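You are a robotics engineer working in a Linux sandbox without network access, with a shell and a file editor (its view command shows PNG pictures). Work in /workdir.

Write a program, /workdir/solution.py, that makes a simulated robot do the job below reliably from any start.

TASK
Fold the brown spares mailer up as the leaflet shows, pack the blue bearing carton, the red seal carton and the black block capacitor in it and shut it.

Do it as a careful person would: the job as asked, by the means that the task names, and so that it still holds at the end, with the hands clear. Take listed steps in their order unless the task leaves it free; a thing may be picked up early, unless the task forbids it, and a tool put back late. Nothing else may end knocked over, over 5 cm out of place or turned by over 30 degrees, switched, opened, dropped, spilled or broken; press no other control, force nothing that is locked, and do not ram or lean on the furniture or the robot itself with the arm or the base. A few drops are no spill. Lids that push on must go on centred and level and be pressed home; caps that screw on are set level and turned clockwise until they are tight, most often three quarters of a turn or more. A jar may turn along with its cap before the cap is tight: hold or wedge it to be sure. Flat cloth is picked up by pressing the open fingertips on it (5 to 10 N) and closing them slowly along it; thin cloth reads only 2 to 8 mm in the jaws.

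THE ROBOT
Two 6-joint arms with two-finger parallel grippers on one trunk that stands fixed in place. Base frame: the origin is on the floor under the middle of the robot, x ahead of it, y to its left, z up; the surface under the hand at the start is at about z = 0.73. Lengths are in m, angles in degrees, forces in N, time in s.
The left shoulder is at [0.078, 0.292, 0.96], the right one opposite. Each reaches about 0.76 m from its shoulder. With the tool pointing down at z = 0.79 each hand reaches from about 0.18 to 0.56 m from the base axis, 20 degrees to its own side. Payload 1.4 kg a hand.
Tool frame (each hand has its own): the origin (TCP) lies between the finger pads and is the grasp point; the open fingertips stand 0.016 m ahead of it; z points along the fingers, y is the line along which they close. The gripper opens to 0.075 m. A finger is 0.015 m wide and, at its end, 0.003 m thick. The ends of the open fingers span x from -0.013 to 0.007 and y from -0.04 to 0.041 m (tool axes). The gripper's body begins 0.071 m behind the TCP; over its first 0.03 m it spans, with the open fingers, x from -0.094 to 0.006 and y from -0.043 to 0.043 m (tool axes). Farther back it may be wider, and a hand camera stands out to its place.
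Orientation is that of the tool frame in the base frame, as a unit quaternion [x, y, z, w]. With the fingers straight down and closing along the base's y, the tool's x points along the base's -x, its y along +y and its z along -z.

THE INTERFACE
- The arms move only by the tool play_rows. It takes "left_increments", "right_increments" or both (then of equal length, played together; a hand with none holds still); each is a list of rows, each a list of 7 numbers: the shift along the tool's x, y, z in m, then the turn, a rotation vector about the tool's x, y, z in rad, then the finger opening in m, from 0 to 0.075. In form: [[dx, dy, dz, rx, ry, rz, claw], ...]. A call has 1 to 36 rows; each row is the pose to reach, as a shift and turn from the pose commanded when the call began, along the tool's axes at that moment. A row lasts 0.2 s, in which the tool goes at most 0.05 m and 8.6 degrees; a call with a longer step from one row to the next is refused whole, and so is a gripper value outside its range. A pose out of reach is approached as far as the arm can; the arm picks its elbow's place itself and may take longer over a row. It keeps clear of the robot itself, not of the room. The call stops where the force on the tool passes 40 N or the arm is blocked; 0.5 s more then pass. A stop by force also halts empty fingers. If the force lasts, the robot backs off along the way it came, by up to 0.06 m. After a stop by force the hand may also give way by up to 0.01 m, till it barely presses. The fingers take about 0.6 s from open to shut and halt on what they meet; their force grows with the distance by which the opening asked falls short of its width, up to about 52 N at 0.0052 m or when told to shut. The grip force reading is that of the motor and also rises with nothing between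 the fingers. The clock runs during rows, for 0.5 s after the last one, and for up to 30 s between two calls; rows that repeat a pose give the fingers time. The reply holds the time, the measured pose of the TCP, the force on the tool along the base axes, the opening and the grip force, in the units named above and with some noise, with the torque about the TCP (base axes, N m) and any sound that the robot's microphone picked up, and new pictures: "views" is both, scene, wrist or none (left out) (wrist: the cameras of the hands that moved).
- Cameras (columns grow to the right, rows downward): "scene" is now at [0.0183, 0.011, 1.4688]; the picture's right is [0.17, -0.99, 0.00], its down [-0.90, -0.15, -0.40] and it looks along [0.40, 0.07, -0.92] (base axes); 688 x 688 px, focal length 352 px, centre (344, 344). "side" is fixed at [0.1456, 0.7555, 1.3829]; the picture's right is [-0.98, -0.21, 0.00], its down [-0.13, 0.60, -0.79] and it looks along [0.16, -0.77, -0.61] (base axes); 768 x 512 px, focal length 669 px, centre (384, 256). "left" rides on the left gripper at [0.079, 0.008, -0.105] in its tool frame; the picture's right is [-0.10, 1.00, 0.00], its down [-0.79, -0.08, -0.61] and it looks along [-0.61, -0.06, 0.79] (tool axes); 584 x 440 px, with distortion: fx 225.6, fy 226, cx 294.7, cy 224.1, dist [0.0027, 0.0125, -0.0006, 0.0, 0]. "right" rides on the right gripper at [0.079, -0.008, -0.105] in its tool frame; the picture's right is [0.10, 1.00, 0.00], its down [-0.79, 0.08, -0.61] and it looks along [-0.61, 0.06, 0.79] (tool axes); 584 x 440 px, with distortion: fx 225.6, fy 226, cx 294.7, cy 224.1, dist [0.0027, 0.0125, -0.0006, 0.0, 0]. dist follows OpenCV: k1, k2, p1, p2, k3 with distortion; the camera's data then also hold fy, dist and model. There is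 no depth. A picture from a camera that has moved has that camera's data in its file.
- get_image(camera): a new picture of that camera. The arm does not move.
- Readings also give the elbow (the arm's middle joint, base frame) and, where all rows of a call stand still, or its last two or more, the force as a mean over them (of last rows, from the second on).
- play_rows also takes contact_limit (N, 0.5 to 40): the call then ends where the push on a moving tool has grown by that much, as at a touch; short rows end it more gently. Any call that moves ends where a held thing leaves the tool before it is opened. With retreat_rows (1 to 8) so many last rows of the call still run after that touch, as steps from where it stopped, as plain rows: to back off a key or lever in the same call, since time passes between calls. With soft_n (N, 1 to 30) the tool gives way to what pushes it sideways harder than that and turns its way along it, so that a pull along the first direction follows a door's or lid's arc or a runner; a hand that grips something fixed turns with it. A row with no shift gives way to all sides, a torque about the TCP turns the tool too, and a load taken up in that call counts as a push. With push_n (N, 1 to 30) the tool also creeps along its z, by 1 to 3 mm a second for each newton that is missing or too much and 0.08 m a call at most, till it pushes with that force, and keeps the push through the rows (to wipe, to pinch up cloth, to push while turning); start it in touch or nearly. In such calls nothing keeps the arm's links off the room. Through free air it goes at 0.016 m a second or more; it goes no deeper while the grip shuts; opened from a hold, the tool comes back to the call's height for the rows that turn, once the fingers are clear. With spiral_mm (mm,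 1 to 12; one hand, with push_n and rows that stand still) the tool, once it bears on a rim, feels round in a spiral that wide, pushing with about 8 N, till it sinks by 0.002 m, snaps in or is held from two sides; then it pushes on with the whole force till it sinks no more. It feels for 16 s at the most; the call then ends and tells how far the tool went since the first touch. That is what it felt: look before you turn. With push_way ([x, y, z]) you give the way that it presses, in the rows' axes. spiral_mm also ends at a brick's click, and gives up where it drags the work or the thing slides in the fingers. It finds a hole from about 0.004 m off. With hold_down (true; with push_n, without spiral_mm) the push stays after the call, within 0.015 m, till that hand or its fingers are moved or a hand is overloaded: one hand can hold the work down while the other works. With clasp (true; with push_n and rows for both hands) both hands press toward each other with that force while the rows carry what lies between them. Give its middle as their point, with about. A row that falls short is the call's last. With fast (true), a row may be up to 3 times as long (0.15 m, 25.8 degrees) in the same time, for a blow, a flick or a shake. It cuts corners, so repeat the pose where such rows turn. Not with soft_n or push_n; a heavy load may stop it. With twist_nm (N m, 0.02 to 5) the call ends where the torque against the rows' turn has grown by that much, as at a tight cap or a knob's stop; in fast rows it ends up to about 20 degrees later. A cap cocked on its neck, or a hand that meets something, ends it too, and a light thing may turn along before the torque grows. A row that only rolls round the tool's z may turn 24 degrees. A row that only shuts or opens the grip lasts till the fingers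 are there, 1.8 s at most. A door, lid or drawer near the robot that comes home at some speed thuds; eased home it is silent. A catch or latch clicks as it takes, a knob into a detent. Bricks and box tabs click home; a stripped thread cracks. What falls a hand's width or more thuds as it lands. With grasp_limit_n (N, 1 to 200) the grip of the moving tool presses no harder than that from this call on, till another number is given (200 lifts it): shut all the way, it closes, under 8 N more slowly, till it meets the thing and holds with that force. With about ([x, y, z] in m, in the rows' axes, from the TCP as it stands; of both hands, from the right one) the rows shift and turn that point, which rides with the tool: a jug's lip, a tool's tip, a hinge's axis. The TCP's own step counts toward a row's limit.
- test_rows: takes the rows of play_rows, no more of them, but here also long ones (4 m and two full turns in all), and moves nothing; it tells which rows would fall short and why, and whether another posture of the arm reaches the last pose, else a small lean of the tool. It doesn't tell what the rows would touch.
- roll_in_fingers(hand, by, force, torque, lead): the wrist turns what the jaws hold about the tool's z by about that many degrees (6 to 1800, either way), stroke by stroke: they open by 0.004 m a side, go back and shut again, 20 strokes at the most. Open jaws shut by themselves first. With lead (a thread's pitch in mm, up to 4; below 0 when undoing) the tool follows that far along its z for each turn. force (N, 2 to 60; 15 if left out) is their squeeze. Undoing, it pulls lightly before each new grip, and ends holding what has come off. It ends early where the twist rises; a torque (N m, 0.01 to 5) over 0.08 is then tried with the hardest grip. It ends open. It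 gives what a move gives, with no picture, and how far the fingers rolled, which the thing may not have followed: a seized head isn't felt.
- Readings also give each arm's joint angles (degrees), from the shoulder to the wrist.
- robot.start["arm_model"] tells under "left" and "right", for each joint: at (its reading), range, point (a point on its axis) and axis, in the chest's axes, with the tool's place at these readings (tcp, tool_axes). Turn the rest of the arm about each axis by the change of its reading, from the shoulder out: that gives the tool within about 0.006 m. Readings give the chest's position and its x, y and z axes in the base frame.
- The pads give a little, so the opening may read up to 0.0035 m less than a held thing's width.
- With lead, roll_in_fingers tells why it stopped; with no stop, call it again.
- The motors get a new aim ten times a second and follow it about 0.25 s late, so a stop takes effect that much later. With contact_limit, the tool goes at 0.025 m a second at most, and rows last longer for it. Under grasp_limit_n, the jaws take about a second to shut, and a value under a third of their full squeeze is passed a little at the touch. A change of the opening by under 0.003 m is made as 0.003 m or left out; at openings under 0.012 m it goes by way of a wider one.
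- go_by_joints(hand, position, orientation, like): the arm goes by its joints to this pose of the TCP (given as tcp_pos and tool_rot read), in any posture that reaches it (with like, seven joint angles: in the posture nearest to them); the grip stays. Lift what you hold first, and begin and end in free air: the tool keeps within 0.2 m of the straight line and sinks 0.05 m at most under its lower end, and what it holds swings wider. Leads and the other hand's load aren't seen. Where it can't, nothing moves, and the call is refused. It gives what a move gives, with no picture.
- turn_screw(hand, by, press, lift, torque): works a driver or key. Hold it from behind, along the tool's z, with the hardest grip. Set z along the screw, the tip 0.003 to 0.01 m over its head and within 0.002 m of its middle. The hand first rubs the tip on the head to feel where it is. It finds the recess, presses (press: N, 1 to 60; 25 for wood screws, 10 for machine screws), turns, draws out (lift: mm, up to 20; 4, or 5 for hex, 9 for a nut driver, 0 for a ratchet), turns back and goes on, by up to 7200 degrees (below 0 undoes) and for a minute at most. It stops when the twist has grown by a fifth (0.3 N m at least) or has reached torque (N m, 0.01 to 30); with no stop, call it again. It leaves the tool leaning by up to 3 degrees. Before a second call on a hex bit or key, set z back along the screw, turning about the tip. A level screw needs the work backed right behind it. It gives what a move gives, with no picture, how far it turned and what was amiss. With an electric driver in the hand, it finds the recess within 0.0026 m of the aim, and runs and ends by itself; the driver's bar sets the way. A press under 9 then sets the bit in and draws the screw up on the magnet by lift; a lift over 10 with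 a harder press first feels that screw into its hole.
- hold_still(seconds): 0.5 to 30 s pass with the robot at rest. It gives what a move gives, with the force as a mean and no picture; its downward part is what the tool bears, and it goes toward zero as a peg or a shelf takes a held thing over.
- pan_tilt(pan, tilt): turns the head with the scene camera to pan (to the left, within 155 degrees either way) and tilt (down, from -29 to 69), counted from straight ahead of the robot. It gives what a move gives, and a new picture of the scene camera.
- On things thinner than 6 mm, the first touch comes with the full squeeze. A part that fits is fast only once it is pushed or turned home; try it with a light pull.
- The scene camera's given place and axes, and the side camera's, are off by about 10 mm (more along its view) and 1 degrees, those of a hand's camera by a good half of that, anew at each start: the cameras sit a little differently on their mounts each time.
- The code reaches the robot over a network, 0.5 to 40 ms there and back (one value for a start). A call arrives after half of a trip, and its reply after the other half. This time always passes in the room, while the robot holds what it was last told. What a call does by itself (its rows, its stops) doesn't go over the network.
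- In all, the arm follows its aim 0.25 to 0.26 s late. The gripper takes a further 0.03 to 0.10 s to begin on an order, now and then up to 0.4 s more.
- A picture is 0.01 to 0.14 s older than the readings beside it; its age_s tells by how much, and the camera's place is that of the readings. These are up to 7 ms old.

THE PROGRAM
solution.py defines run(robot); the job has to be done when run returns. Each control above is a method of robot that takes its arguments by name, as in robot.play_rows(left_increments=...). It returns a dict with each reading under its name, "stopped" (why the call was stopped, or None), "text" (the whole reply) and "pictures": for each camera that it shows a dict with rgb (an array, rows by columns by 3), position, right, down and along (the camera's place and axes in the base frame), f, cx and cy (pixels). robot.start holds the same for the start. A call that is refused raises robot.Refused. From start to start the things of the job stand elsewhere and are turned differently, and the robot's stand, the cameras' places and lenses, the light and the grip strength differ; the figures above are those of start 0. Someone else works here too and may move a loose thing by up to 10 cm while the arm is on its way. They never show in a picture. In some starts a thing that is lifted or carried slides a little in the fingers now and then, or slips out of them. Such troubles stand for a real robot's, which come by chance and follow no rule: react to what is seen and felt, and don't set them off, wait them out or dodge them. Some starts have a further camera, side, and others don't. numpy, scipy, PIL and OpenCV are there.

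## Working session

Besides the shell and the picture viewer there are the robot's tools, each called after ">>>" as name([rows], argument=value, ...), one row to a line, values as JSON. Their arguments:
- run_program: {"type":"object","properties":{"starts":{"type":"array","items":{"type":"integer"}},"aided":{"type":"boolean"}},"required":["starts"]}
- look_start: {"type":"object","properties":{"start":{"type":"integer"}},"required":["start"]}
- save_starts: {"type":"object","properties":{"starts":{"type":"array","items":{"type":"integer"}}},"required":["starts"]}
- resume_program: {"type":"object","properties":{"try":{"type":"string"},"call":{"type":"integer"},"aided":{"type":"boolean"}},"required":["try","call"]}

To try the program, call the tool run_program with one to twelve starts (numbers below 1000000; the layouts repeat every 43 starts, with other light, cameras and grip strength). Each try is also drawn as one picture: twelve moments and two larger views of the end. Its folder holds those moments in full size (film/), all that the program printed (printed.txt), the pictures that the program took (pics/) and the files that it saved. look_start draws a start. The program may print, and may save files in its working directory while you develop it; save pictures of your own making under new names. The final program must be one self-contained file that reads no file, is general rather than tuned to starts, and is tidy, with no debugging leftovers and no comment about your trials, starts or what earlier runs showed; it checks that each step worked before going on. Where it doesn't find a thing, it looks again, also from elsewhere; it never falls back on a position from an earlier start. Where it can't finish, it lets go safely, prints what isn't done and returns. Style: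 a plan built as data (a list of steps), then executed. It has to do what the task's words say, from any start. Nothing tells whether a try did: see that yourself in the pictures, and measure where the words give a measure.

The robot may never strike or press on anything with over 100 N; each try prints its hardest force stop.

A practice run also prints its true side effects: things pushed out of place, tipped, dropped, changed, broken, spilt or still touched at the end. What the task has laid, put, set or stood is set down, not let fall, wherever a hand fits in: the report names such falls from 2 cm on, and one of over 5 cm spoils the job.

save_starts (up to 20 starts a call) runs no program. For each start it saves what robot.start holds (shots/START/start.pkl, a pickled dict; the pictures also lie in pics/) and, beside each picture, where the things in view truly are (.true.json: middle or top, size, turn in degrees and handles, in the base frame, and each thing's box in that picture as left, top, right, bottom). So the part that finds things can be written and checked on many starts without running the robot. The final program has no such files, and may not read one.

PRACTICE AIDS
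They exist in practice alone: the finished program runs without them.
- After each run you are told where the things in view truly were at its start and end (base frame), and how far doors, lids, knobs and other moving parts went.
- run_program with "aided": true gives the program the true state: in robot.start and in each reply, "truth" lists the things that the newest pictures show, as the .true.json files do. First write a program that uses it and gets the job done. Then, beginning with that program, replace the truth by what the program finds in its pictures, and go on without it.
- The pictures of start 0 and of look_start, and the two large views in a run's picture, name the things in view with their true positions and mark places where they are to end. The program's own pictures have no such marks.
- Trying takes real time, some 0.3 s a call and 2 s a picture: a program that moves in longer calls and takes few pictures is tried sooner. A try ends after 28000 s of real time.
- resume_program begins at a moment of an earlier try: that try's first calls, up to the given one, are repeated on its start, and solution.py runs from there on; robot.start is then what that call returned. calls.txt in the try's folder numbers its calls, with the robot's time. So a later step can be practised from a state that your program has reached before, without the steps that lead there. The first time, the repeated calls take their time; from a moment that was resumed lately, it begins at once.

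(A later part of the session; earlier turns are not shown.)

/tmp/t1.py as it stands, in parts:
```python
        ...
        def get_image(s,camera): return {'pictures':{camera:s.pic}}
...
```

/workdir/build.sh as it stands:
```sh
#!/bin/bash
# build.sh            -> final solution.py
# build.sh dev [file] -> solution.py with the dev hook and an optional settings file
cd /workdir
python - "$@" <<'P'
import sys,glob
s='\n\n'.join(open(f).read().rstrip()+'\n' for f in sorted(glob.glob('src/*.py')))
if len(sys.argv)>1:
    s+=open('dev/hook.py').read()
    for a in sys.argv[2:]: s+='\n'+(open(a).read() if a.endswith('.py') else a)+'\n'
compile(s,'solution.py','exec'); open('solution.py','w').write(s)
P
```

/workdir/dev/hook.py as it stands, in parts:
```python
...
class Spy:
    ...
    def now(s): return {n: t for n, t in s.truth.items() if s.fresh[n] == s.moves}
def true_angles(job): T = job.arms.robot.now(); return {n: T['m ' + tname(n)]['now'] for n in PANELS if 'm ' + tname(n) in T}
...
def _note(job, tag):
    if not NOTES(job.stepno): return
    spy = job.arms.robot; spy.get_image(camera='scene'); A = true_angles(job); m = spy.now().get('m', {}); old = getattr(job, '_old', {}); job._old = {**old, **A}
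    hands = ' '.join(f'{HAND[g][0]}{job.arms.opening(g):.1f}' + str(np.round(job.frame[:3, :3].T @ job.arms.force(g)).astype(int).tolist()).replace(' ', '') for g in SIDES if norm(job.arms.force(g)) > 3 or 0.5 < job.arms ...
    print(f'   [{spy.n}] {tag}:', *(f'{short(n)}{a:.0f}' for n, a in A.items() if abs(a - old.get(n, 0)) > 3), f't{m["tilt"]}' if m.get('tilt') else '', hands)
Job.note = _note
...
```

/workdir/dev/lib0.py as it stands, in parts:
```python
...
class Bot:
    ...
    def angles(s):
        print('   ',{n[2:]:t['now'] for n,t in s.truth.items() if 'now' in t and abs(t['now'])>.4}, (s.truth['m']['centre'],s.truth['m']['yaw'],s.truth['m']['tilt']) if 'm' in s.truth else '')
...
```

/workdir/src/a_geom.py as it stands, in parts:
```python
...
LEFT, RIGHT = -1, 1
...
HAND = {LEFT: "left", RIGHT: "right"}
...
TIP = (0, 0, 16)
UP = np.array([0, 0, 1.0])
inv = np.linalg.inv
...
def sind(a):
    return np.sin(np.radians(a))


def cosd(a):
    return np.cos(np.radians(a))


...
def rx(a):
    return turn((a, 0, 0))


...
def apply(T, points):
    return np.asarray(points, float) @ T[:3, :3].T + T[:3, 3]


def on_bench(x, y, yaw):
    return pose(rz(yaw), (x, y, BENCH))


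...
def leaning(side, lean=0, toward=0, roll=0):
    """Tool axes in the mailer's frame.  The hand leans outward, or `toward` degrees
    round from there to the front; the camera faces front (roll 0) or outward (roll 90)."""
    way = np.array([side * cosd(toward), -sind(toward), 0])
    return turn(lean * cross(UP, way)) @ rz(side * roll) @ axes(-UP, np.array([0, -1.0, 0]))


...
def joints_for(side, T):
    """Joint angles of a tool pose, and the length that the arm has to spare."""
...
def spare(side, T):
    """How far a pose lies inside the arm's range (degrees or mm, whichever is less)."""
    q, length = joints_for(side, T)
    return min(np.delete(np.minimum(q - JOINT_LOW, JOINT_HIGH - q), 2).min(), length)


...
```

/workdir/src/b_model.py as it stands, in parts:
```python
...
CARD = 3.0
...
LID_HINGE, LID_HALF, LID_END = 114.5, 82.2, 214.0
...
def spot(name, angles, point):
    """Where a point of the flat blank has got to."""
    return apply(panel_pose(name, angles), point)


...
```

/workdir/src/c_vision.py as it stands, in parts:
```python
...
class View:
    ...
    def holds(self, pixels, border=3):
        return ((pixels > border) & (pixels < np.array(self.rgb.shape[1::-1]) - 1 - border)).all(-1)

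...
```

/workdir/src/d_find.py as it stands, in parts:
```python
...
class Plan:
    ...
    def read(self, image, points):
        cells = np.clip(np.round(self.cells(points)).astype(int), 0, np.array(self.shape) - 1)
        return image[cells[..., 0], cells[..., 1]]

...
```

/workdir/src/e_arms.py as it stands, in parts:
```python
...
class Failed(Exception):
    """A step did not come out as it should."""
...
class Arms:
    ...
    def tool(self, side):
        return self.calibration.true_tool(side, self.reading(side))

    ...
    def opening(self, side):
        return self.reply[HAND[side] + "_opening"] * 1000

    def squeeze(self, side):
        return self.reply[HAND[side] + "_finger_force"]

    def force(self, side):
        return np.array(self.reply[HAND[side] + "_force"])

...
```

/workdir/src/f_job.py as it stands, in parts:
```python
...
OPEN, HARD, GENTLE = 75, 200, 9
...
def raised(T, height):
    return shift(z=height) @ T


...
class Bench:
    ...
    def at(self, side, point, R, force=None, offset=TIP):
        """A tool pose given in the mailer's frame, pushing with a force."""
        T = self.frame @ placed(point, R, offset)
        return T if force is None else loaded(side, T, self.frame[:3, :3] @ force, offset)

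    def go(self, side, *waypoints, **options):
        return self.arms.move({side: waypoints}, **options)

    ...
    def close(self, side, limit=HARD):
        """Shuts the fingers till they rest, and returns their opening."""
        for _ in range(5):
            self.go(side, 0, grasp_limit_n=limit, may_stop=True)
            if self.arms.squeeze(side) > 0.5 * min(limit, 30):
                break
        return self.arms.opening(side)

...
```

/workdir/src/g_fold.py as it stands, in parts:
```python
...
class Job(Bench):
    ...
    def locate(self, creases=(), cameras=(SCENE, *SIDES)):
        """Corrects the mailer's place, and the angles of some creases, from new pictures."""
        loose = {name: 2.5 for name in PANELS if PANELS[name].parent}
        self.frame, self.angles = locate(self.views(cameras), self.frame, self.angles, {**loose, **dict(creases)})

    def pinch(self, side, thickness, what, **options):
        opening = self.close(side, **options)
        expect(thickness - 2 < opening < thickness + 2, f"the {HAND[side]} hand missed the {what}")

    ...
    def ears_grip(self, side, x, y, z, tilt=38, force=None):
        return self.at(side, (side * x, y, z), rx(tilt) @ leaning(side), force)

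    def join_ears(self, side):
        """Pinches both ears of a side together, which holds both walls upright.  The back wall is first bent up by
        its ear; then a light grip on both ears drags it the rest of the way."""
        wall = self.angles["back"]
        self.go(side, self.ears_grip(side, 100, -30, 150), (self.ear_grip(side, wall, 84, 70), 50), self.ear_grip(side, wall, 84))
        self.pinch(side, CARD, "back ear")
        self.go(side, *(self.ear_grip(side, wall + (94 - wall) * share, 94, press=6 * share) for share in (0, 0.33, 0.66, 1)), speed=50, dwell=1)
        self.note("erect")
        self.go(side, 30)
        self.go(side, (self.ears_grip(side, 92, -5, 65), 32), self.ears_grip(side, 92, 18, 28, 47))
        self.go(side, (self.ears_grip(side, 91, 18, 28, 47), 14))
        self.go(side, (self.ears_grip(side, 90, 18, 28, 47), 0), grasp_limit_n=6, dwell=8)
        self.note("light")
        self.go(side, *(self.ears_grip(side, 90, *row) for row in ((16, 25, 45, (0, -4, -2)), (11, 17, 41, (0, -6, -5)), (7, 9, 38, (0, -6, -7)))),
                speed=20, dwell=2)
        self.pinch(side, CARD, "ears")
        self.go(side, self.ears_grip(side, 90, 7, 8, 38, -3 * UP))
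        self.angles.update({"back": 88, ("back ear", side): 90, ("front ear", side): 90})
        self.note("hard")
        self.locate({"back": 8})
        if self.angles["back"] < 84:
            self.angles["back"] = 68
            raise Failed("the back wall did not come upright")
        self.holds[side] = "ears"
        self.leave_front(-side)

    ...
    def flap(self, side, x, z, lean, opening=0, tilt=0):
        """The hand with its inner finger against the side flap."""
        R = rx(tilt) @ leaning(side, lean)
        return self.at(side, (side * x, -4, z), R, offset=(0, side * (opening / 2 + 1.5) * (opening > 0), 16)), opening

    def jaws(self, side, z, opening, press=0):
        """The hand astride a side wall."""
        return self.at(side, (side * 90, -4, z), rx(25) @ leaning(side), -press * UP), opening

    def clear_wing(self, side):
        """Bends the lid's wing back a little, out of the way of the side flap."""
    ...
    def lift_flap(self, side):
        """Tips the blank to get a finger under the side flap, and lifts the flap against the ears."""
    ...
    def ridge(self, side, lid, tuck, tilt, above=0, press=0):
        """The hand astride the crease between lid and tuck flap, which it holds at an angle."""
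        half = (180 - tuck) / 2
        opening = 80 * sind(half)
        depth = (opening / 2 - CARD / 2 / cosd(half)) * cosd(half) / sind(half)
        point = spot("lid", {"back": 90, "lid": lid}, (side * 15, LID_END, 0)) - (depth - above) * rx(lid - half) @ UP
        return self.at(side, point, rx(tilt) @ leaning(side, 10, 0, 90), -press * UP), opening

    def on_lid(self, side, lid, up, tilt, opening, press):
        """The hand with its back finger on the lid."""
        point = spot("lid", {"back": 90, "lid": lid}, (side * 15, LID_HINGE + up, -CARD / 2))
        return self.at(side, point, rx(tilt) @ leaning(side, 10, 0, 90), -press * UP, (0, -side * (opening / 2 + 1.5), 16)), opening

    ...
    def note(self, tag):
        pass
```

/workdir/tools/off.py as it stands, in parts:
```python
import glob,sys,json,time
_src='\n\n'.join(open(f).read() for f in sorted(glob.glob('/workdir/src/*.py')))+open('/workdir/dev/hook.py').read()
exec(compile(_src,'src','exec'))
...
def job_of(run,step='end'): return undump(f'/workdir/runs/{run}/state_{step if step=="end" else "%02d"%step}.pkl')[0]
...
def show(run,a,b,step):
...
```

```bash
cd /workdir && grep -h -E "t[rl]=[0-9]" runs/0[2-5]*/printed.txt | grep -E "\(|over|low|raised|roll" | sed -E 's/ (f|efl|ebl|efr|ebr|b)=-?[0-9]+//g' | cut -c1-150 | head -50
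```

```text
108 (178, 55) or=21 tr=14 ir=13 | 0.426 0.003 0.732 -87.0 0 | l[-49 -55  29][-5 -3 27] r[183  -1  50][3 0 0] 
110 (155, 82) or=28 tr=37 ir=14 | 0.426 0.003 0.731 -87.0 0 | l[-49 -55  29][-6 -4 27] r[169   1  67][ 2  1 -1] 
112 (122, 97) or=59 tr=28 ir=8 | 0.426 0.003 0.732 -87.0 0 | l[-49 -55  29][-5 -2 26] r[147   0  82][ 0 -1  0] 
114 (88, 94) or=83 tr=24 ir=5 | 0.426 0.003 0.732 -87.0 0 | l[-49 -55  29][-5 -4 26] r[126  -1  81][ 1 -2  1] 
116 (68, 74) or=90 tr=57 ir=11 | 0.426 0.003 0.731 -87.0 0 | l[-49 -55  29][-4 -3 24] r[108  -1  70][ 2 -2  4] 
118 (60, 50) or=90 tr=100 ir=17 | 0.426 0.003 0.731 -87.0 0 | l[-49 -55  29][-5 -2 24] r[100  -2  55][ 1 -1  4] 
120 (60, 30) or=90 tr=100 ir=43 | 0.426 0.003 0.731 -87.0 0 | l[-49 -55  29][-6 -2 25] r[97 -1 34][-1  0  2] 
123 low or=90 tr=100 ir=49 | 0.426 0.003 0.732 -87.0 0 | l[-49 -55  29][-6 -3 25] r[90  0 15][1 0 1] 
194 (178, 55) wl=17 ol=17 tl=19 il=15 | 0.384 -0.014 0.731 -95.0 0 | l[-181  -12   49][-2  0  0] r[ 52 -55  30][ 6 -1 19] 
196 (155, 82) wl=17 ol=44 tl=13 il=8 | 0.384 -0.014 0.731 -95.0 0 | l[-164   -8   70][-2  0  0] r[ 52 -55  30][ 7 -1 20] 
198 (122, 97) wl=17 ol=67 tl=12 il=8 | 0.384 -0.014 0.731 -95.0 0 | l[-145   -3   80][-1  1 -1] r[ 52 -55  30][ 6 -1 18] 
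200 (88, 94) wl=17 ol=90 tl=12 il=7 | 0.384 -0.014 0.731 -95.0 0 | l[-124   -1   79][-1  1  1] r[ 52 -55  30][ 5 -2 19] 
202 (68, 74) wl=17 ol=90 tl=58 il=19 | 0.384 -0.013 0.731 -95.0 0 | l[-108   -5   68][-2 -2  6] r[ 53 -55  30][ 6 -1 17] 
204 (58, 50) wl=17 ol=90 tl=56 il=63 | 0.384 -0.013 0.731 -95.0 0 | l[-94  -4  51][ 0 -1  2] r[ 53 -55  30][ 4 -2 19] 
206 (54, 28) wl=17 ol=87 tl=56 il=83 | 0.384 -0.013 0.731 -95.0 0 | l[-89  -5  29][0 0 1] r[ 53 -55  30][ 5 -2 19] 
208 (52, 14) wl=17 ol=87 tl=58 il=87 | 0.384 -0.013 0.731 -95.0 0 | l[-89  -6  14][0 0 0] r[ 53 -55  30][ 5 -2 19] 
228 (68, 74) wl=17 tr=75 ir=9 | 0.39 0.003 0.732 -95.0 1 | l[-89   2   4][-5 -3 22] r[120  -1  71][ 9 -1  4] 
230 (58, 50) wl=17 tr=78 ir=9 or=3 | 0.404 0.013 0.731 -87.0 0 | l[-84   2   5][-6 -4 15] r[120  -8  62][14 -1 13] 
232 (54, 28) wl=17 tr=116 ir=8 | 0.402 0.01 0.731 -89.0 0 | l[-85   2   5][-4  0 12] r[100  -5  26][ 2 -3  3] 
234 (52, 14) wl=17 tr=132 ir=6 | 0.402 0.01 0.731 -89.0 0 | l[-85   2   5][-4 -1 13] r[99 -4 16][ 1 -2  5] 
255 (68, 74) wl=17 tr=148 ir=-44 | 0.406 0.019 0.732 -88.0 0 | l[-106   -1   68][0 0 0] r[142  -8  22][-2  0 13] 
257 (58, 50) wl=17 tr=148 ir=-44 | 0.406 0.019 0.732 -88.0 0 | l[-97  -4  50][-1  0  1] r[142  -8  22][-2 -1 13] 
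259 (54, 28) wl=17 tr=148 ir=-44 | 0.406 0.019 0.732 -88.0 0 | l[-94  -5  28][0 1 1] r[142  -8  22][-2  0 13] 
261 (52, 14) wl=17 tr=148 ir=-44 | 0.406 0.019 0.732 -88.0 0 | l[-91  -5  14][-1 -1  0] r[142  -8  22][-1  0 14] 
141 (178, 55, 52) or=26 tr=11 ir=10 il=3 | 0.381 0.006 0.731 -91.0 0 | l[-49 -58  29][-5 -3 17] r[181  -4  54][ 1  3 -1] 
143 (155, 82, 48) or=46 tr=8 ir=6 il=3 | 0.381 0.006 0.731 -92.0 0 | l[-48 -59  29][-7 -3 17] r[158  -2  80][1 1 0] 
145 (125, 100, 45) or=66 tr=7 ir=6 il=3 | 0.381 0.006 0.731 -92.0 0 | l[-48 -59  29][-6 -2 16] r[127  -4  99][1 2 1] 
147 (92, 105, 45) or=86 tr=7 ir=6 il=3 | 0.381 0.006 0.731 -92.0 0 | l[-48 -59  29][-7 -3 16] r[ 93  -5 104][0 1 0] 
179 (178, 55, 52) ol=19 tl=18 or=29 il=14 | 0.383 -0.004 0.732 -95.0 0 | l[-180   -4   51][-3  1  0] r[ 50 -60  30][10 -4 26] 
181 (155, 82, 48) ol=45 tl=12 or=29 il=8 | 0.383 -0.004 0.732 -95.0 0 | l[-157   -4   78][ 0  2 -1] r[ 50 -60  30][10 -4 26] 
183 (125, 100, 45) ol=65 tl=12 or=29 il=8 | 0.383 -0.003 0.732 -95.0 0 | l[-126   -4   97][-1  1 -2] r[ 51 -60  30][ 9 -4 26] 
185 (92, 105, 45) ol=84 tl=12 or=29 il=8 | 0.383 -0.003 0.731 -95.0 0 | l[-93  -4 103][ 0  1 -1] r[ 51 -60  30][ 9 -3 24] 
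218 (155, 82) ol=28 tl=6 or=12 tr=65 ir=13 il=3 | 0.386 -0.005 0.731 -96.0 0 | l[-90   4   7][-2 -3 16] r[166  -3  70][1 1 0] 
222 (88, 94) ol=28 tl=6 or=12 tr=61 ir=6 il=3 | 0.386 -0.005 0.731 -96.0 0 | l[-90   4   7][-1 -4 15] r[127   0  80][0 1 0] 
226 (58, 50) ol=28 tl=6 or=12 tr=84 ir=10 il=3 | 0.386 -0.005 0.731 -96.0 0 | l[-91   4   7][-2 -4 16] r[104  -1  51][3 0 1] 
230 (52, 14) ol=28 tl=6 tr=130 ir=6 il=3 | 0.386 -0.005 0.731 -96.0 0 | l[-90   4   7][-2 -3 15] r[100  -3  16][ 1 -1  4] 
241 (155, 82) ol=46 tl=6 tr=110 ir=-15 il=3 | 0.395 0.04 0.735 -97.0 2 | l[-163   -2   72][-1  2 -1] r[149  -2  18][ 0 -1  1] 
245 (88, 94) ol=89 tl=8 tr=110 ir=-14 il=4 | 0.395 0.04 0.733 -97.0 1 | l[-126    2   80][-2  2  0] r[149  -3  18][0 0 1] 
249 (58, 50) ol=122 tl=24 tr=110 ir=-14 il=4 | 0.395 0.038 0.731 -97.0 0 | l[-96   7  58][-3 -2 12] r[148  -3  18][0 0 1] 
253 (52, 14) ol=113 tl=109 tr=109 ir=-14 il=11 | 0.395 0.039 0.732 -97.0 0 | l[-79  13  22][2 0 6] r[149  -3  18][0 0 0] 
188 (68, 102, 45) ol=92 tl=18 il=13 or=30 | 0.382 -0.004 0.731 -95.0 0 | l[-71  -3 100][-3  0  0] r[ 59 -59  31][ 6 -2 21] 
220 (155, 82) ol=31 tl=5 or=6 | 0.384 -0.006 0.731 -96.0 0 | l[-91   3   6][-1 -1  9] r[163  -2  74][-1  0  1] 
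224 (88, 94) ol=31 tl=5 or=6 | 0.384 -0.006 0.731 -96.0 0 | l[-91   3   6][ 0  0 10] r[124   1  82][0 1 0] 
228 (58, 50) ol=31 tl=5 or=6 | 0.391 -0.002 0.731 -93.0 0 | l[-88   2   6][-2  0  8] r[97 -5 50][1 0 1] 
232 (52, 14) ol=31 tl=5 or=6 | 0.391 -0.002 0.731 -93.0 0 | l[-88   2   6][-2  0  9] r[91 -5 15][ 1 -1  1] 
172 (68, 102, 45) ol=92 tl=16 il=13 | 0.388 -0.006 0.732 -93.0 0 | l[-72  -4 100][-2 -1  1] r[ 58 -60  32][ 7 -3 26] 
198 raised ol=32 tl=3 or=88 tr=5 ir=4 | 0.384 -0.007 0.732 -94.0 0 | l[-91  14  23][1 1 7] r[128   6  81][ 0  0 -1] 
210 over ol=32 tl=3 or=90 tr=66 ir=25 | 0.386 -0.007 0.731 -95.0 0 | l[-91  18  22][-2 -3 11] r[110   1  71][ 3 -2 10] 
188 raised or=88 tr=5 ir=4 | 0.381 0.004 0.731 -94.0 0 | l[-90   4   6][-2 -5 14] r[129   1  82][0 0 0] 
190 over or=90 tr=99 ir=47 | 0.381 0.004 0.731 -94.0 0 | l[-90   4   6][-1 -4 12] r[86  0 17][-1 -1  4] 
```

```bash
cd /workdir && cat > dev/x.py <<'E'
def say(job,tag,side=RIGHT):
    job.arms.robot.get_image(camera=HAND[side]); job.arms.robot.get_image(camera='scene'); A=true_angles(job)
    print(tag,A.get(('top',side)),A.get(('inner',side)),'f',A.get('front'),'b',A.get('back'),'o',A.get(('outer',side)),'o%.1f g%.0f'%(job.arms.opening(side),job.arms.squeeze(side)),np.round(apply(inv(job.frame),apply(job.arms.tool(side),TIP))),np.round(job.arms.force(side)))
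def EXTRA(job):
    self=job; side=RIGHT
    self.clear_wing(side); self.lift_flap(side); say(job,'raised')
    self.go(side, self.flap(side, 68, 74, 10, OPEN, 25), self.jaws(side,52,60),speed=80); say(job,52)
    for row in ((41, 54), (25, 52), (18,50),(11, 48)):
        self.go(side,self.jaws(side, *row), speed=80); say(job,row)
    self.go(side,self.jaws(side,11,75));say(job,'wide')
    self.go(side,self.jaws(side,11,48));say(job,'48')
    self.close(side); say(job,'hard')
    self.go(side,15,may_stop=True); self.go(side,self.jaws(side,19,15),speed=30,may_stop=True)
    self.go(side,10,may_stop=True,dwell=3); say(job,10)
    self.go(side,self.jaws(side,10,10),speed=12,may_stop=True,dwell=1); say(job,'  dragged')
RESUME=('069_start31',16); STOP=16
E
./build.sh dev "CHEAT=True" dev/x.py "NOTES=lambda i:False"
```

```text
(no output)
```

>>> resume_program(try="069_start31", call=247, aided=true)

```text
start 31: the program ran to its end; ended at 374 s after 44 calls; force stops 0; side effects: pk mailer left front ear is still touched; pk mailer left back ear is still touched; pk mailer right side is still touched; pk mailer right inner is still touched; picture: runs/076_start31/film.png
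truly, at the start (base frame, m): brown spares mailer middle [0.39, 0.012, 0.731], turned 73.0 degrees; blue bearing carton middle [0.295, 0.384, 0.738], turned 135.0 degrees; brown spares mailer inside top [0.386, 0.014, 0.733], turned 73.0 degrees; red seal carton middle [0.305, 0.294, 0.74], turned -173.0 degrees; black block capacitor middle [0.391, -0.312, 0.739], turned 51.0 degrees; brown spares mailer left back ear middle [0.279, -0.071, 0.731], turned to 0.0 degrees (shut 90.0, open 0.0); brown spares mailer left outer wall middle [0.353, -0.107, 0.731], turned to -0.0 degrees (shut 90.0, open 0.0); brown spares mailer left wall top middle [0.343, -0.14, 0.731], turned to -0.0 degrees (shut 90.0, open 0.0); brown spares mailer left inner wall middle [0.333, -0.173, 0.731], turned to -0.0 degrees (shut 90.0, open 0.0); brown spares mailer left lid wing middle [0.202, -0.04, 0.731], turned to 0.0 degrees (shut 90.0, open 0.0); brown spares mailer left front ear middle [0.435, -0.119, 0.731], turned to -0.0 degrees (shut 90.0, open 0.0); brown spares mailer back wall middle [0.31, 0.037, 0.731], turned to -0.0 degrees (shut 90.0, open 0.0); brown spares mailer lid middle [0.233, 0.061, 0.731], turned to -0.0 degrees (shut 90.0, open 0.0); brown spares mailer front wall middle [0.469, -0.012, 0.731], turned to 0.0 degrees (shut 90.0, open 0.0); brown spares mailer right lid wing middle [0.264, 0.161, 0.731], turned to 0.0 degrees (shut 90.0, open 0.0); brown spares mailer right back ear middle [0.345, 0.144, 0.731], turned to 0.0 degrees (shut 90.0, open 0.0)
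truly, at the end (base frame, m): brown spares mailer middle [0.383, 0.004, 0.732], turned -82.0 degrees; blue bearing carton middle [0.295, 0.384, 0.738], turned 135.0 degrees; brown spares mailer inside top [0.387, 0.005, 0.733], turned -82.0 degrees; red seal carton middle [0.461, 0.366, 0.74], turned -81.0 degrees; black block capacitor middle [0.501, -0.311, 0.739], turned -4.0 degrees; brown spares mailer right front ear middle [0.365, -0.089, 0.763], turned to 89.5 degrees (shut 90.0, open 0.0); brown spares mailer left front ear middle [0.341, 0.087, 0.763], turned to 96.5 degrees (shut 90.0, open 0.0); brown spares mailer right outer wall middle [0.396, -0.088, 0.763], turned to 90.0 degrees (shut 90.0, open 0.0); brown spares mailer right inner wall middle [0.395, -0.082, 0.766], turned to 110.8 degrees (shut 90.0, open 0.0); brown spares mailer left back ear middle [0.4, 0.094, 0.761], turned to 98.1 degrees (shut 90.0, open 0.0); brown spares mailer left outer wall middle [0.367, 0.128, 0.732], turned to 0.7 degrees (shut 90.0, open 0.0); brown spares mailer right wall top middle [0.395, -0.085, 0.796], turned to 69.3 degrees (shut 90.0, open 0.0); brown spares mailer right back ear middle [0.423, -0.081, 0.761], turned to 89.5 degrees (shut 90.0, open 0.0); brown spares mailer left wall top middle [0.362, 0.163, 0.732], turned to 1.2 degrees (shut 90.0, open 0.0); brown spares mailer front wall middle [0.33, -0.003, 0.763], turned to 86.6 degrees (shut 90.0, open 0.0); brown spares mailer back wall middle [0.434, 0.011, 0.763], turned to 91.1 degrees (shut 90.0, open 0.0)
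truly, parts that move: brown spares mailer left back ear turns from 90 (shut) to 0 (open) degrees: 0 at the start, 0 to 98.9 on the way, 98.1 at the end; brown spares mailer left outer wall turns from 90 (shut) to 0 (open) degrees: -0 at the start, -0 to 5 on the way, 0.7 at the end; brown spares mailer left wall top turns from 90 (shut) to 0 (open) degrees: -0 at the start, -0 to 2.4 on the way, 1.2 at the end; brown spares mailer left inner wall turns from 90 (shut) to 0 (open) degrees: -0 at the start, -0 to 2 on the way, 1.3 at the end; brown spares mailer left lid wing turns from 90 (shut) to 0 (open) degrees: 0 at the start, -0.8 to 0 on the way, -0.8 at the end; brown spares mailer left front ear turns from 90 (shut) to 0 (open) degrees: -0 at the start, -0 to 97.3 on the way, 96.5 at the end; brown spares mailer back wall turns from 90 (shut) to 0 (open) degrees: -0 at the start, -0 to 91.9 on the way, 91.1 at the end; brown spares mailer lid turns from 90 (shut) to 0 (open) degrees: -0 at the start, -8.1 to -0 on the way, -1.3 at the end
raised 5.5 4.6 f 88.1 b None o 86.7 o74.5 g0 [130.   3.  82.] [ 0. -2.  1.]
52 67.1 49.9 f 86.8 b None o 90.2 o59.7 g0 [88. 17. 63.] [2. 0. 7.]
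(41, 54) 69.8 69.2 f 86.8 b None o 89.8 o53.6 g1 [82.  7. 46.] [1. 1. 2.]
(25, 52) 71.3 83.5 f 86.8 b 91.3 o 89.6 o53.6 g0 [85.  4. 29.] [ 0. -1.  2.]
(18, 50) 72.3 89.3 f 86.8 b 91.3 o 89.4 o49.8 g1 [86.  2. 21.] [-0.  0.  1.]
(11, 48) 73.3 91.1 f 86.8 b 91.3 o 89.2 o49.8 g0 [86.  0. 14.] [0. 1. 1.]
wide 69.5 84.7 f 86.8 b 91.3 o 88.0 o74.9 g0 [87. -1. 12.] [-0. -0.  0.]
48 70.0 95.7 f 86.8 b 91.3 o 88.9 o47.9 g0 [86. -1. 12.] [-0.  1.  0.]
hard 69.9 110.2 f 86.7 b 91.2 o 90.0 o8.7 g50 [85. -3. 12.] [-3.  2.  2.]
10 68.3 111.7 f 86.7 b 91.2 o 90.0 o10.6 g3 [85. -4. 18.] [1. 2. 0.]
   [289] STOP stopped in row 5 (right hand): the held thing left the tool; the commanded pose is now the measured 
  dragged 69.3 110.8 f 86.6 b 91.1 o 90.0 o8.7 g41 [85. -3. 14.] [ 0. -0.  2.]
```

```bash
cd /workdir && python - <<'E'
exec(open('/workdir/tools/off.py').read())
show('069_start31',209,221,15); print(); show('069_start31',229,247,16)
E
```

```text
209 l[-93,51,43] o49.8 g0 F[0,-1,1] 
210 l[-91,50,43] o2.3 g50 F[0,0,-1] 
211 l[-88,21,29] o2.3 g50 F[1,2,7] 
213 l[-89,19,28] o30.0 g0 F[-1,1,3] 
214 l[-92,18,28] o33.1 g0 F[0,-1,0] 
215 l[-91,18,28] o14.1 g0 F[0,-1,0] 
216 l[-90,19,28] o2.7 g8 F[1,1,1] 
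218 l[-89,1,6] o3.0 g4 F[0,3,6] 
219 l[-89,1,6] o2.3 g50 F[3,2,8] 
220 l[-88,5,8] o1.9 g50 F[0,-2,3] 

229 l[-93,36,40] o50.5 g0 F[0,-1,0] 
230 l[-92,37,40] o2.3 g49 F[1,0,0] 
231 l[-87,23,30] o2.3 g50 F[0,2,12] 
233 l[-88,23,29] o30.0 g1 F[0,1,5] 
234 l[-91,18,28] o33.1 g0 F[0,0,0] 
235 l[-91,18,28] o14.1 g0 F[-1,1,0] 
236 l[-90,19,28] o2.3 g25 F[0,-2,2] 
238 l[-89,2,6] o3.0 g6 F[1,3,8] 
239 l[-88,2,6] o2.3 g50 F[1,2,13] 
240 l[-88,5,8] o2.3 g50 F[-1,-2,5] 
245 r[61,-47,33] o2.3 g51 F[-2,-1,8] 
246 r[63,-49,32] o40.3 g0 F[0,0,1] 
247 r[266,-111,199] o40.3 g0 F[-1,-1,-1] 
```

```bash
cd /workdir && python - <<'E'
s=open('src/g_fold.py').read()
a=s.index('        self.go(side, (self.ears_grip(side, 92, -5, 65), 32)')
b=s.index('        self.holds[side] = "ears"')
s=s[:a]+'''        self.go(side, (self.ears_grip(side, 92, -5, 65), 32), self.ears_grip(side, 91, 14, 30, 44), dwell=2)
        self.angles["back"] = 68
        self.locate({"back": 4, ("back ear", side): 5}, [side])

        def arc(angle, press=0):
            _, y, z = spot("back", {"back": angle}, (0, 80.5, 30))
            return self.ears_grip(side, 90, y, z, np.interp(angle, (68, 92), (45, 39)), press * rx(angle) @ UP)

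        wall = self.angles["back"]
        self.go(side, (arc(wall), 14), dwell=1)
        self.close(side)
        self.close(side, 11)
        self.note("light")
        self.go(side, *(arc(wall + (93 - wall) * share, 9) for share in (0.3, 0.6, 1)), speed=15, dwell=2, may_stop=True)
        self.note("dragged")
        self.go(side, raised(self.arms.tool(side), 3), speed=15, dwell=2, may_stop=True)
        self.note("lifted")
        self.pinch(side, CARD, "ears")
        self.angles.update({"back": 88, ("back ear", side): 90, ("front ear", side): 90})
        self.note("hard")
        self.locate({"back": 8})
        if self.angles["back"] < 84:
            self.angles["back"] = 68
            raise Failed("the back wall did not come upright")
'''+s[b:]
open('src/g_fold.py','w').write(s)
s=open('dev/hook.py').read()
s=s.replace("if abs(a - old.get(n, 0)) > 3)","if abs(a - old.get(n, 0)) > (1 if n in ('back', 'front') else 3))").replace("spy.get_image(camera='scene'); A = true_angles(job); m = spy.now().get('m', {}); old","[spy.get_image(camera=c) for c in NOTECAMS]; A = true_angles(job); m = spy.now().get('m', {}); old")+"NOTECAMS = ('scene',)\n"
open('dev/hook.py','w').write(s)
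exec(open('/workdir/tools/off.py').read())
for a in (68,80,92): print(spot("back", {"back": a}, (0, 80.5, 30)), rx(a)@UP)
E
./build.sh dev "RESUME=('069_start31',15)"
```

```text
[ 0.  34.6 39.5] [ 0.  -0.9  0.4]
[ 0.  27.1 35.2] [ 0.  -1.   0.2]
[ 0.  20.6 29.3] [ 0. -1. -0.]
```

```bash
cd /workdir && sed -i 's/(0, 80.5, 30))/(0, 62.3, 41.6))/; s/press \* rx(angle) @ UP)/press * rx(angle + 76) @ UP)/' src/g_fold.py && ./build.sh dev "RESUME=('069_start31',15)"
```

```text
(no output)
```

>>> resume_program(try="069_start31", call=208, aided=true)

```text
start 31: the program ran to its end; ended at 520 s after 183 calls; force stops 0; side effects: none; picture: runs/077_start31/film.png
truly, at the start (base frame, m): brown spares mailer middle [0.39, 0.012, 0.731], turned 73.0 degrees; blue bearing carton middle [0.295, 0.384, 0.738], turned 135.0 degrees; brown spares mailer inside top [0.386, 0.014, 0.733], turned 73.0 degrees; red seal carton middle [0.305, 0.294, 0.74], turned -173.0 degrees; black block capacitor middle [0.391, -0.312, 0.739], turned 51.0 degrees; brown spares mailer left back ear middle [0.279, -0.071, 0.731], turned to 0.0 degrees (shut 90.0, open 0.0); brown spares mailer left outer wall middle [0.353, -0.107, 0.731], turned to -0.0 degrees (shut 90.0, open 0.0); brown spares mailer left wall top middle [0.343, -0.14, 0.731], turned to -0.0 degrees (shut 90.0, open 0.0); brown spares mailer left inner wall middle [0.333, -0.173, 0.731], turned to -0.0 degrees (shut 90.0, open 0.0); brown spares mailer left lid wing middle [0.202, -0.04, 0.731], turned to 0.0 degrees (shut 90.0, open 0.0); brown spares mailer left front ear middle [0.435, -0.119, 0.731], turned to -0.0 degrees (shut 90.0, open 0.0); brown spares mailer back wall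 middle [0.31, 0.037, 0.731], turned to -0.0 degrees (shut 90.0, open 0.0); brown spares mailer lid middle [0.233, 0.061, 0.731], turned to -0.0 degrees (shut 90.0, open 0.0); brown spares mailer front wall middle [0.469, -0.012, 0.731], turned to 0.0 degrees (shut 90.0, open 0.0); brown spares mailer right lid wing middle [0.264, 0.161, 0.731], turned to 0.0 degrees (shut 90.0, open 0.0); brown spares mailer right back ear middle [0.345, 0.144, 0.731], turned to 0.0 degrees (shut 90.0, open 0.0)
truly, at the end (base frame, m): brown spares mailer middle [0.386, 0.005, 0.731], turned -89.0 degrees; blue bearing carton middle [0.38, 0.05, 0.741], turned -177.0 degrees; brown spares mailer inside top [0.39, 0.005, 0.733], turned -89.0 degrees; red seal carton middle [0.383, -0.001, 0.743], turned -88.0 degrees; black block capacitor middle [0.385, -0.045, 0.742], turned 0.0 degrees; brown spares mailer left lid wing middle [0.4, 0.082, 0.836], turned to 103.2 degrees (shut 90.0, open 0.0); brown spares mailer left wall top middle [0.385, 0.095, 0.795], turned to 81.4 degrees (shut 90.0, open 0.0); brown spares mailer right lid wing middle [0.402, -0.073, 0.836], turned to 98.9 degrees (shut 90.0, open 0.0); brown spares mailer right wall top middle [0.387, -0.085, 0.795], turned to 81.9 degrees (shut 90.0, open 0.0); brown spares mailer left front ear middle [0.356, 0.095, 0.762], turned to 89.5 degrees (shut 90.0, open 0.0); brown spares mailer left outer wall middle [0.385, 0.098, 0.763], turned to 89.6 degrees (shut 90.0, open 0.0); brown spares mailer left inner wall middle [0.385, 0.091, 0.765], turned to 97.9 degrees (shut 90.0, open 0.0); brown spares mailer right outer wall middle [0.387, -0.089, 0.763], turned to 89.6 degrees (shut 90.0, open 0.0); brown spares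 mailer right inner wall middle [0.387, -0.082, 0.765], turned to 97.4 degrees (shut 90.0, open 0.0); brown spares mailer left back ear middle [0.414, 0.095, 0.761], turned to 89.5 degrees (shut 90.0, open 0.0); brown spares mailer tuck flap middle [0.381, 0.005, 0.885], turned to 83.8 degrees (shut 90.0, open 0.0)
truly, parts that move: brown spares mailer left back ear turns from 90 (shut) to 0 (open) degrees: 0 at the start, -0.3 to 169.5 on the way, 89.5 at the end; brown spares mailer left outer wall turns from 90 (shut) to 0 (open) degrees: -0 at the start, -5 to 90.2 on the way, 89.6 at the end; brown spares mailer left wall top turns from 90 (shut) to 0 (open) degrees: -0 at the start, -0 to 99.2 on the way, 81.4 at the end; brown spares mailer left inner wall turns from 90 (shut) to 0 (open) degrees: -0 at the start, -0 to 111.4 on the way, 97.9 at the end; brown spares mailer left lid wing turns from 90 (shut) to 0 (open) degrees: 0 at the start, -0.9 to 172 on the way, 103.2 at the end; brown spares mailer left front ear turns from 90 (shut) to 0 (open) degrees: -0 at the start, -0 to 172 on the way, 89.5 at the end; brown spares mailer back wall turns from 90 (shut) to 0 (open) degrees: -0 at the start, -0 to 138.8 on the way, 90.6 at the end; brown spares mailer lid turns from 90 (shut) to 0 (open) degrees: -0 at the start, -5.6 to 40.6 on the way, 40.6 at the end
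  l2.3[-1,-1,8]
   [239] over: oR90 iR58  l2.3[-1,-2,10] r48.3[0,-1,2]
   [244] STOP stopped in row 2 (right hand): the held thing left the tool; the commanded pose is now the measured 
   [245] heard click
   [246] loose:  l2.3[-1,-1,1] r9.5[0,1,4]
   [249] light:  l2.3[0,-1,1] r8.7[1,-3,25]
16 [231] roll the right side wall: 382,1,-90/373,-1,-90 iR92/99
   [264] under: t11 r8.7[0,0,-1]
   [267] raised: beL89 oL86 tL6 iL6  r8.7[1,-3,13]
   [269] over: oL90 tL99 iL49  l47.9[0,-1,4] r8.7[1,-4,13]
   [276] STOP stopped in row 4 (left hand): the held thing left the tool; the commanded pose is now the measured o
   [278] loose: tL70 iL110  l8.4[-3,-6,25] r8.7[0,0,1]
   [279] heard click
   [281] light: tL82 iL99  l9.1[0,0,13] r8.7[1,0,1]
17 [261] roll the left side wall: 383,1,-91/373,-1,-90,t1 iL88/98
18 [293] let the box go: 
   [307] STOP stopped in row 2 (left hand): the force on the tool changed by as much as was asked; the commanded p
   [310] packed:  l49.0[0,1,0] r24.7[0,0,-1]
19 [296] pack the blue bearing cart: 388,2,-93/379,1,-93 lid-3 tL87/81 iL90/98 tR87/82
   [319] STOP stopped in row 5 (right hand): the held thing left the tool; the commanded pose is now the measured 
pack the black block capacitor: stopped in row 5 (right hand): the held thing left the tool; the commanded pose is now the measured one
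   [337] STOP stopped in row 2 (right hand): the force on the tool changed by as much as was asked; the commanded 
   [340] packed:  l63.1[0,-1,-1] r36.5[-1,1,0]
20 [310] pack the black block capac: 388,3,-93/379,1,-93 lid-3 tL88/81 iL90/98
   [351] STOP stopped in row 2 (left hand): the force on the tool changed by as much as was asked; the commanded p
   [354] packed:  l42.6[0,-1,-1] r36.5[1,0,0]
21 [340] pack the red seal carton: 388,3,-93/379,1,-93 lid-3 tL88/81 iL89/98
22 [354] hold the lid: 389,2,-90/380,2,-90 tL88/81 iL90/98
   [366] over: tuck164  l28.5[0,-3,2] r2.3[-1,2,3]
23 [363] fold the tuck flap: 389,2,-90/380,2,-90 tuck86/84 tL90/81
   [374] pinched: wL172  l6.1[0,0,2] r2.3[-1,1,3]
24 [370] fold the left wing: 
25 [374] let the lid go: 
   [380] pinched: wR172  l6.1[-2,1,1] r5.3[4,1,7]
26 [376] fold the right wing: 
   [382] forward: lid41  l6.1[-2,1,1] r4.9[4,0,7]
27 [380] crease the lid: 395,7,-89/386,5,-89 lid15 tuck86/84 wL102/103 tL94/81 wR97/99
FAILED at 28 shut the lid [387]: Failed('the robot refused a move (row 17 steps farther than a row can; nothing moved)')
   395,7,-89/386,5,-89 lid15 tuck86/84 wL102/103 tL94/81 wR97/99
```

```bash
cd /workdir && head -16 runs/077_start31/printed.txt | cut -c1-160; python - <<'E'
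exec(open('/workdir/tools/off.py').read())
j=job_of('077_start31',28); side=LEFT
lid,tuck=j.angles['lid']+j.angles['back']-90,j.angles['tuck']
W=[(j.at(side, (side * 130, 0, 215), leaning(side, 10, 0, 90)), 60), j.ridge(side, lid, tuck, -10, 55), j.ridge(side, lid, tuck, -12, 12)]
W+=[j.ridge(side, *row, press=press) for *row, press in ((35, tuck + 4, -5, 2), (45, 100, 5, 2), (50, 113, 13, 2), (58, 115, 22, 3), (66, 115, 28, 3))]
W+=[j.on_lid(side, *row) for row in ((70, 66, 12, 52, 3), (75, 66, 2, 70, 4), (82, 68, 0, OPEN, 4), (90, 72, 0, OPEN, 6))]
for T,o in W: print(T[:3,3],joints_for(side,T),round(o))
print(j.arms.calibration.joints)
show('077_start31',315,322,20)
E
```

```text
   [212] erect: back92 beL92  l2.3[2,3,8] r2.3[2,-2,23]
   [219] light: feL88 beL89  l2.7[0,0,0] r2.3[1,-1,21]
   [221] dragged: back86  l2.7[0,-2,12] r2.3[0,0,22]
   [223] lifted:  l2.7[0,1,1] r2.3[0,0,21]
   [225] hard:  l2.3[0,1,0] r2.3[2,-1,21]
15 [208] join the left ears: 376,-4,-89/373,-5,-89 back86/86
   [234] under: oL4 t11 l2.3[1,0,0]
   [237] raised: oL1 oR86 iR5  l2.3[-1,-1,8]
   [239] over: oR90 iR58  l2.3[-1,-2,10] r48.3[0,-1,2]
   [244] STOP stopped in row 2 (right hand): the held thing left the tool; the commanded pose is now the measured 
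   [245] heard click
   [246] loose:  l2.3[-1,-1,1] r9.5[0,1,4]
   [249] light:  l2.3[0,-1,1] r8.7[1,-3,25]
16 [231] roll the right side wall: 382,1,-90/373,-1,-90 iR92/99
   [264] under: t11 r8.7[0,0,-1]
   [267] raised: beL89 oL86 tL6 iL6  r8.7[1,-3,13]
[392.7 139.4 960.8] (array([ 27.8,  21.7,  81.9,  71.6,  81.2, -61. ]), 86.24567431982166) 60
[426.2  31.  926.3] (array([ 35.6,  60.7,  24.6,  96.7,  76. , -53. ]), 3.342393029015511e-11) 59
[413.6  24.7 893.5] (array([ 36.6,  56. ,  41.6,  85.8,  74.8, -51.9]), 12.857862010006727) 59
[385.8  24.3 864.7] (array([ 40.4,  41.9,  72.6,  62.6,  79.2, -48.1]), 64.27882743922271) 57
[375.6  24.6 851. ] (array([ 43.9,  34.1,  89.1,  46.5,  86.2, -45.3]), 105.32709438055412) 51
[373.   24.8 842.7] (array([ 46.5,  30.2,  98.7,  35.5,  92.3, -44.1]), 132.9996728428307) 44
[365.1  25.5 830.6] (array([ 50. ,  27.1, 109. ,  22.9,  99.4, -42.9]), 165.99985531040477) 43
[360.5  25.5 819.2] (array([ 52.4,  26.6, 115.4,  13.5, 104.6, -42.4]), 187.7511850529745) 43
[350.5  25.1 825.6] (array([ 48.4,  29.6, 103.5,  32.3,  91.7, -41.9]), 148.15377889561438) 52
[341.9  24.8 825. ] (array([ 46.1,  33.6,  96.1,  42.5,  84. , -42.6]), 125.3411492357206) 70
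[336.4  24.6 818.9] (array([ 46.1,  34.5,  96.1,  42.8,  82.6, -42.5]), 125.18535889448299) 75
[329.8  25.1 808.4] (array([ 46.6,  34.9,  98.1,  40.8,  82.4, -41.9]), 131.12013583445776) 75
{-1: array([ 0.4, -1.9,  1.3, -3.9,  1.2,  0.8]), 1: array([-2.1, -1.6,  1.6, -3.5, -4.1,  1.3])}
316 r[304,134,55] o56.2 g0 F[-1,-1,0] 
317 r[304,136,16] o56.2 g0 F[0,0,0] 
318 r[304,136,15] o31.2 g12 F[0,0,-1] 
319 r[283,102,90] o0.0 g15 F[0,-1,-1] 
320 l[-259,-133,196] o49.0 g0 F[-1,1,1] 
321 l[-259,-132,196] o63.1 g0 F[0,-1,0] 
322 l[-260,-132,198] o63.1 g0 F[0,-1,-1] 
```

View /workdir/runs/077_start31/film.png

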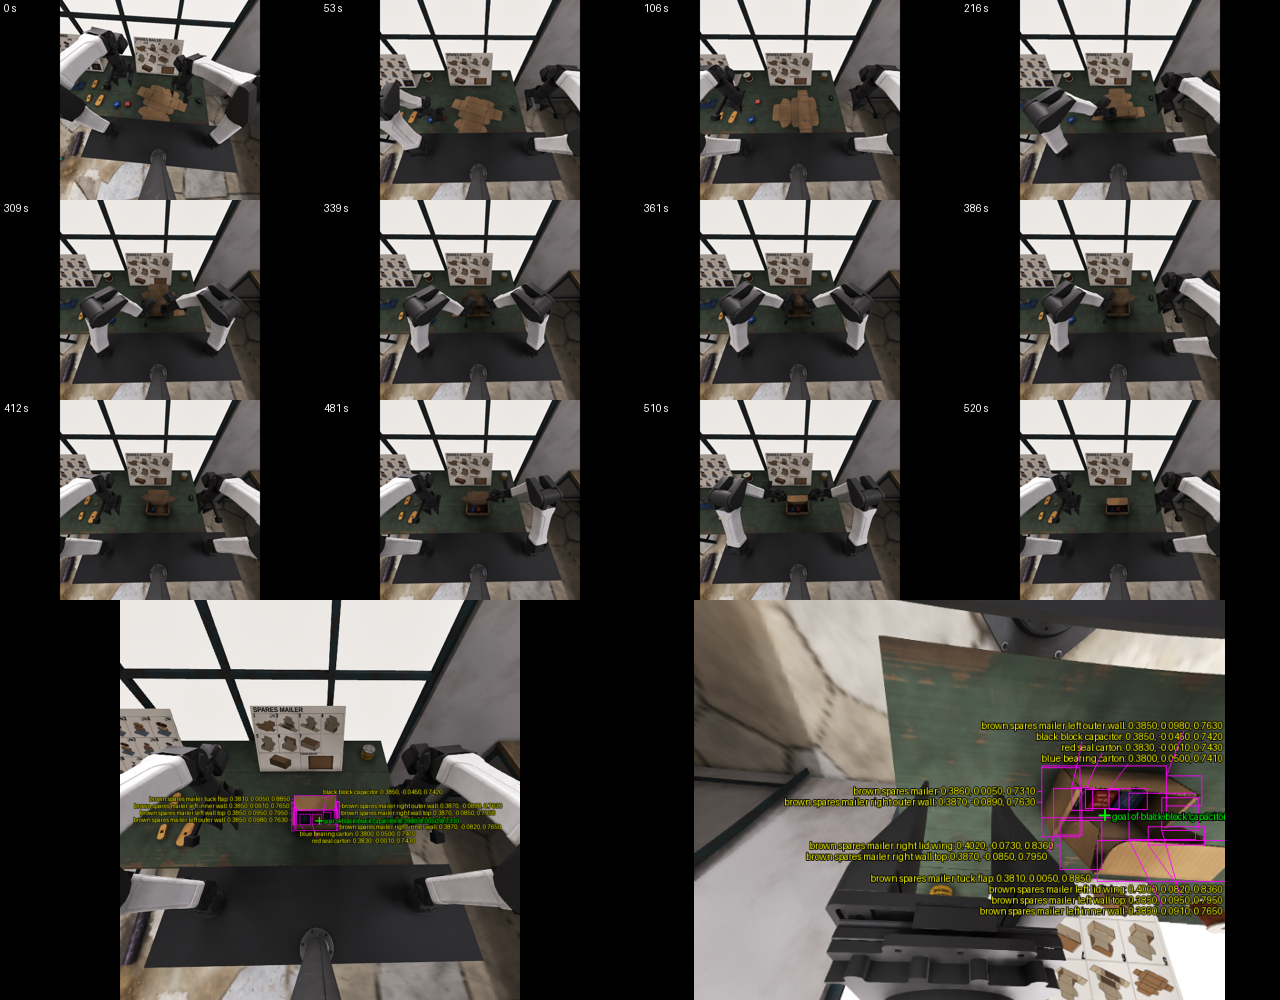

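```bash
cd /workdir && python - <<'E'
exec(open('/workdir/tools/off.py').read())
j=job_of('077_start31',28); side=LEFT
def ridge(self, side, lid, tuck, tilt, above=0, lean=10,x=15):
    half = (180 - tuck) / 2
    opening = 80 * sind(half)
    depth = (opening / 2 - CARD / 2 / cosd(half)) * cosd(half) / sind(half)
    point = spot("lid", {"back": 90, "lid": lid}, (side * x, LID_END, 0)) - (depth - above) * rx(lid - half) @ UP
    return self.at(side, point, rx(tilt) @ leaning(side, lean, 0, 90))
for X in (385,395):
  j.frame=on_bench(X,0,-90)
  for lean in (10,20,30):
    for tilt in (-12,0):
        print(X,lean,tilt,[round(spare(side,ridge(j,side,15,82,tilt,ab,lean))) for ab in (45,35,12)], np.round(joints_for(side,ridge(j,side,15,82,tilt,35,lean))[0]))
print(ridge(j,side,15,82,0,0)[:3,3],ridge(j,side,15,82,0,55)[:3,3])
E
```

```text
385 10 -12 [-11, -9, 2] [ 37.  62.  25.  97.  75. -53.]
385 10 0 [13, 16, 22] [ 40.  44.  57.  72.  82. -50.]
385 20 -12 [3, 7, 15] [ 34.  50.  48.  81.  67. -54.]
385 20 0 [25, 27, 33] [ 37.  36.  71.  61.  74. -52.]
385 30 -12 [17, 20, 27] [ 30.  42.  63.  68.  59. -54.]
385 30 0 [35, 38, 44] [ 33.  31.  82.  50.  65. -53.]
395 10 -12 [-19, -12, -2] [ 36.  63.  25.  96.  75. -53.]
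395 10 0 [10, 14, 21] [ 39.  47.  53.  74.  82. -51.]
395 20 -12 [-1, 4, 13] [ 33.  54.  41.  84.  67. -55.]
395 20 0 [23, 26, 32] [ 36.  39.  67.  62.  74. -53.]
395 30 -12 [14, 18, 25] [ 30.  45.  59.  70.  58. -55.]
395 30 0 [34, 36, 42] [ 32.  33.  79.  52.  65. -54.]
[407.3  17.8 886.2] [438.   17.8 931.8]
```

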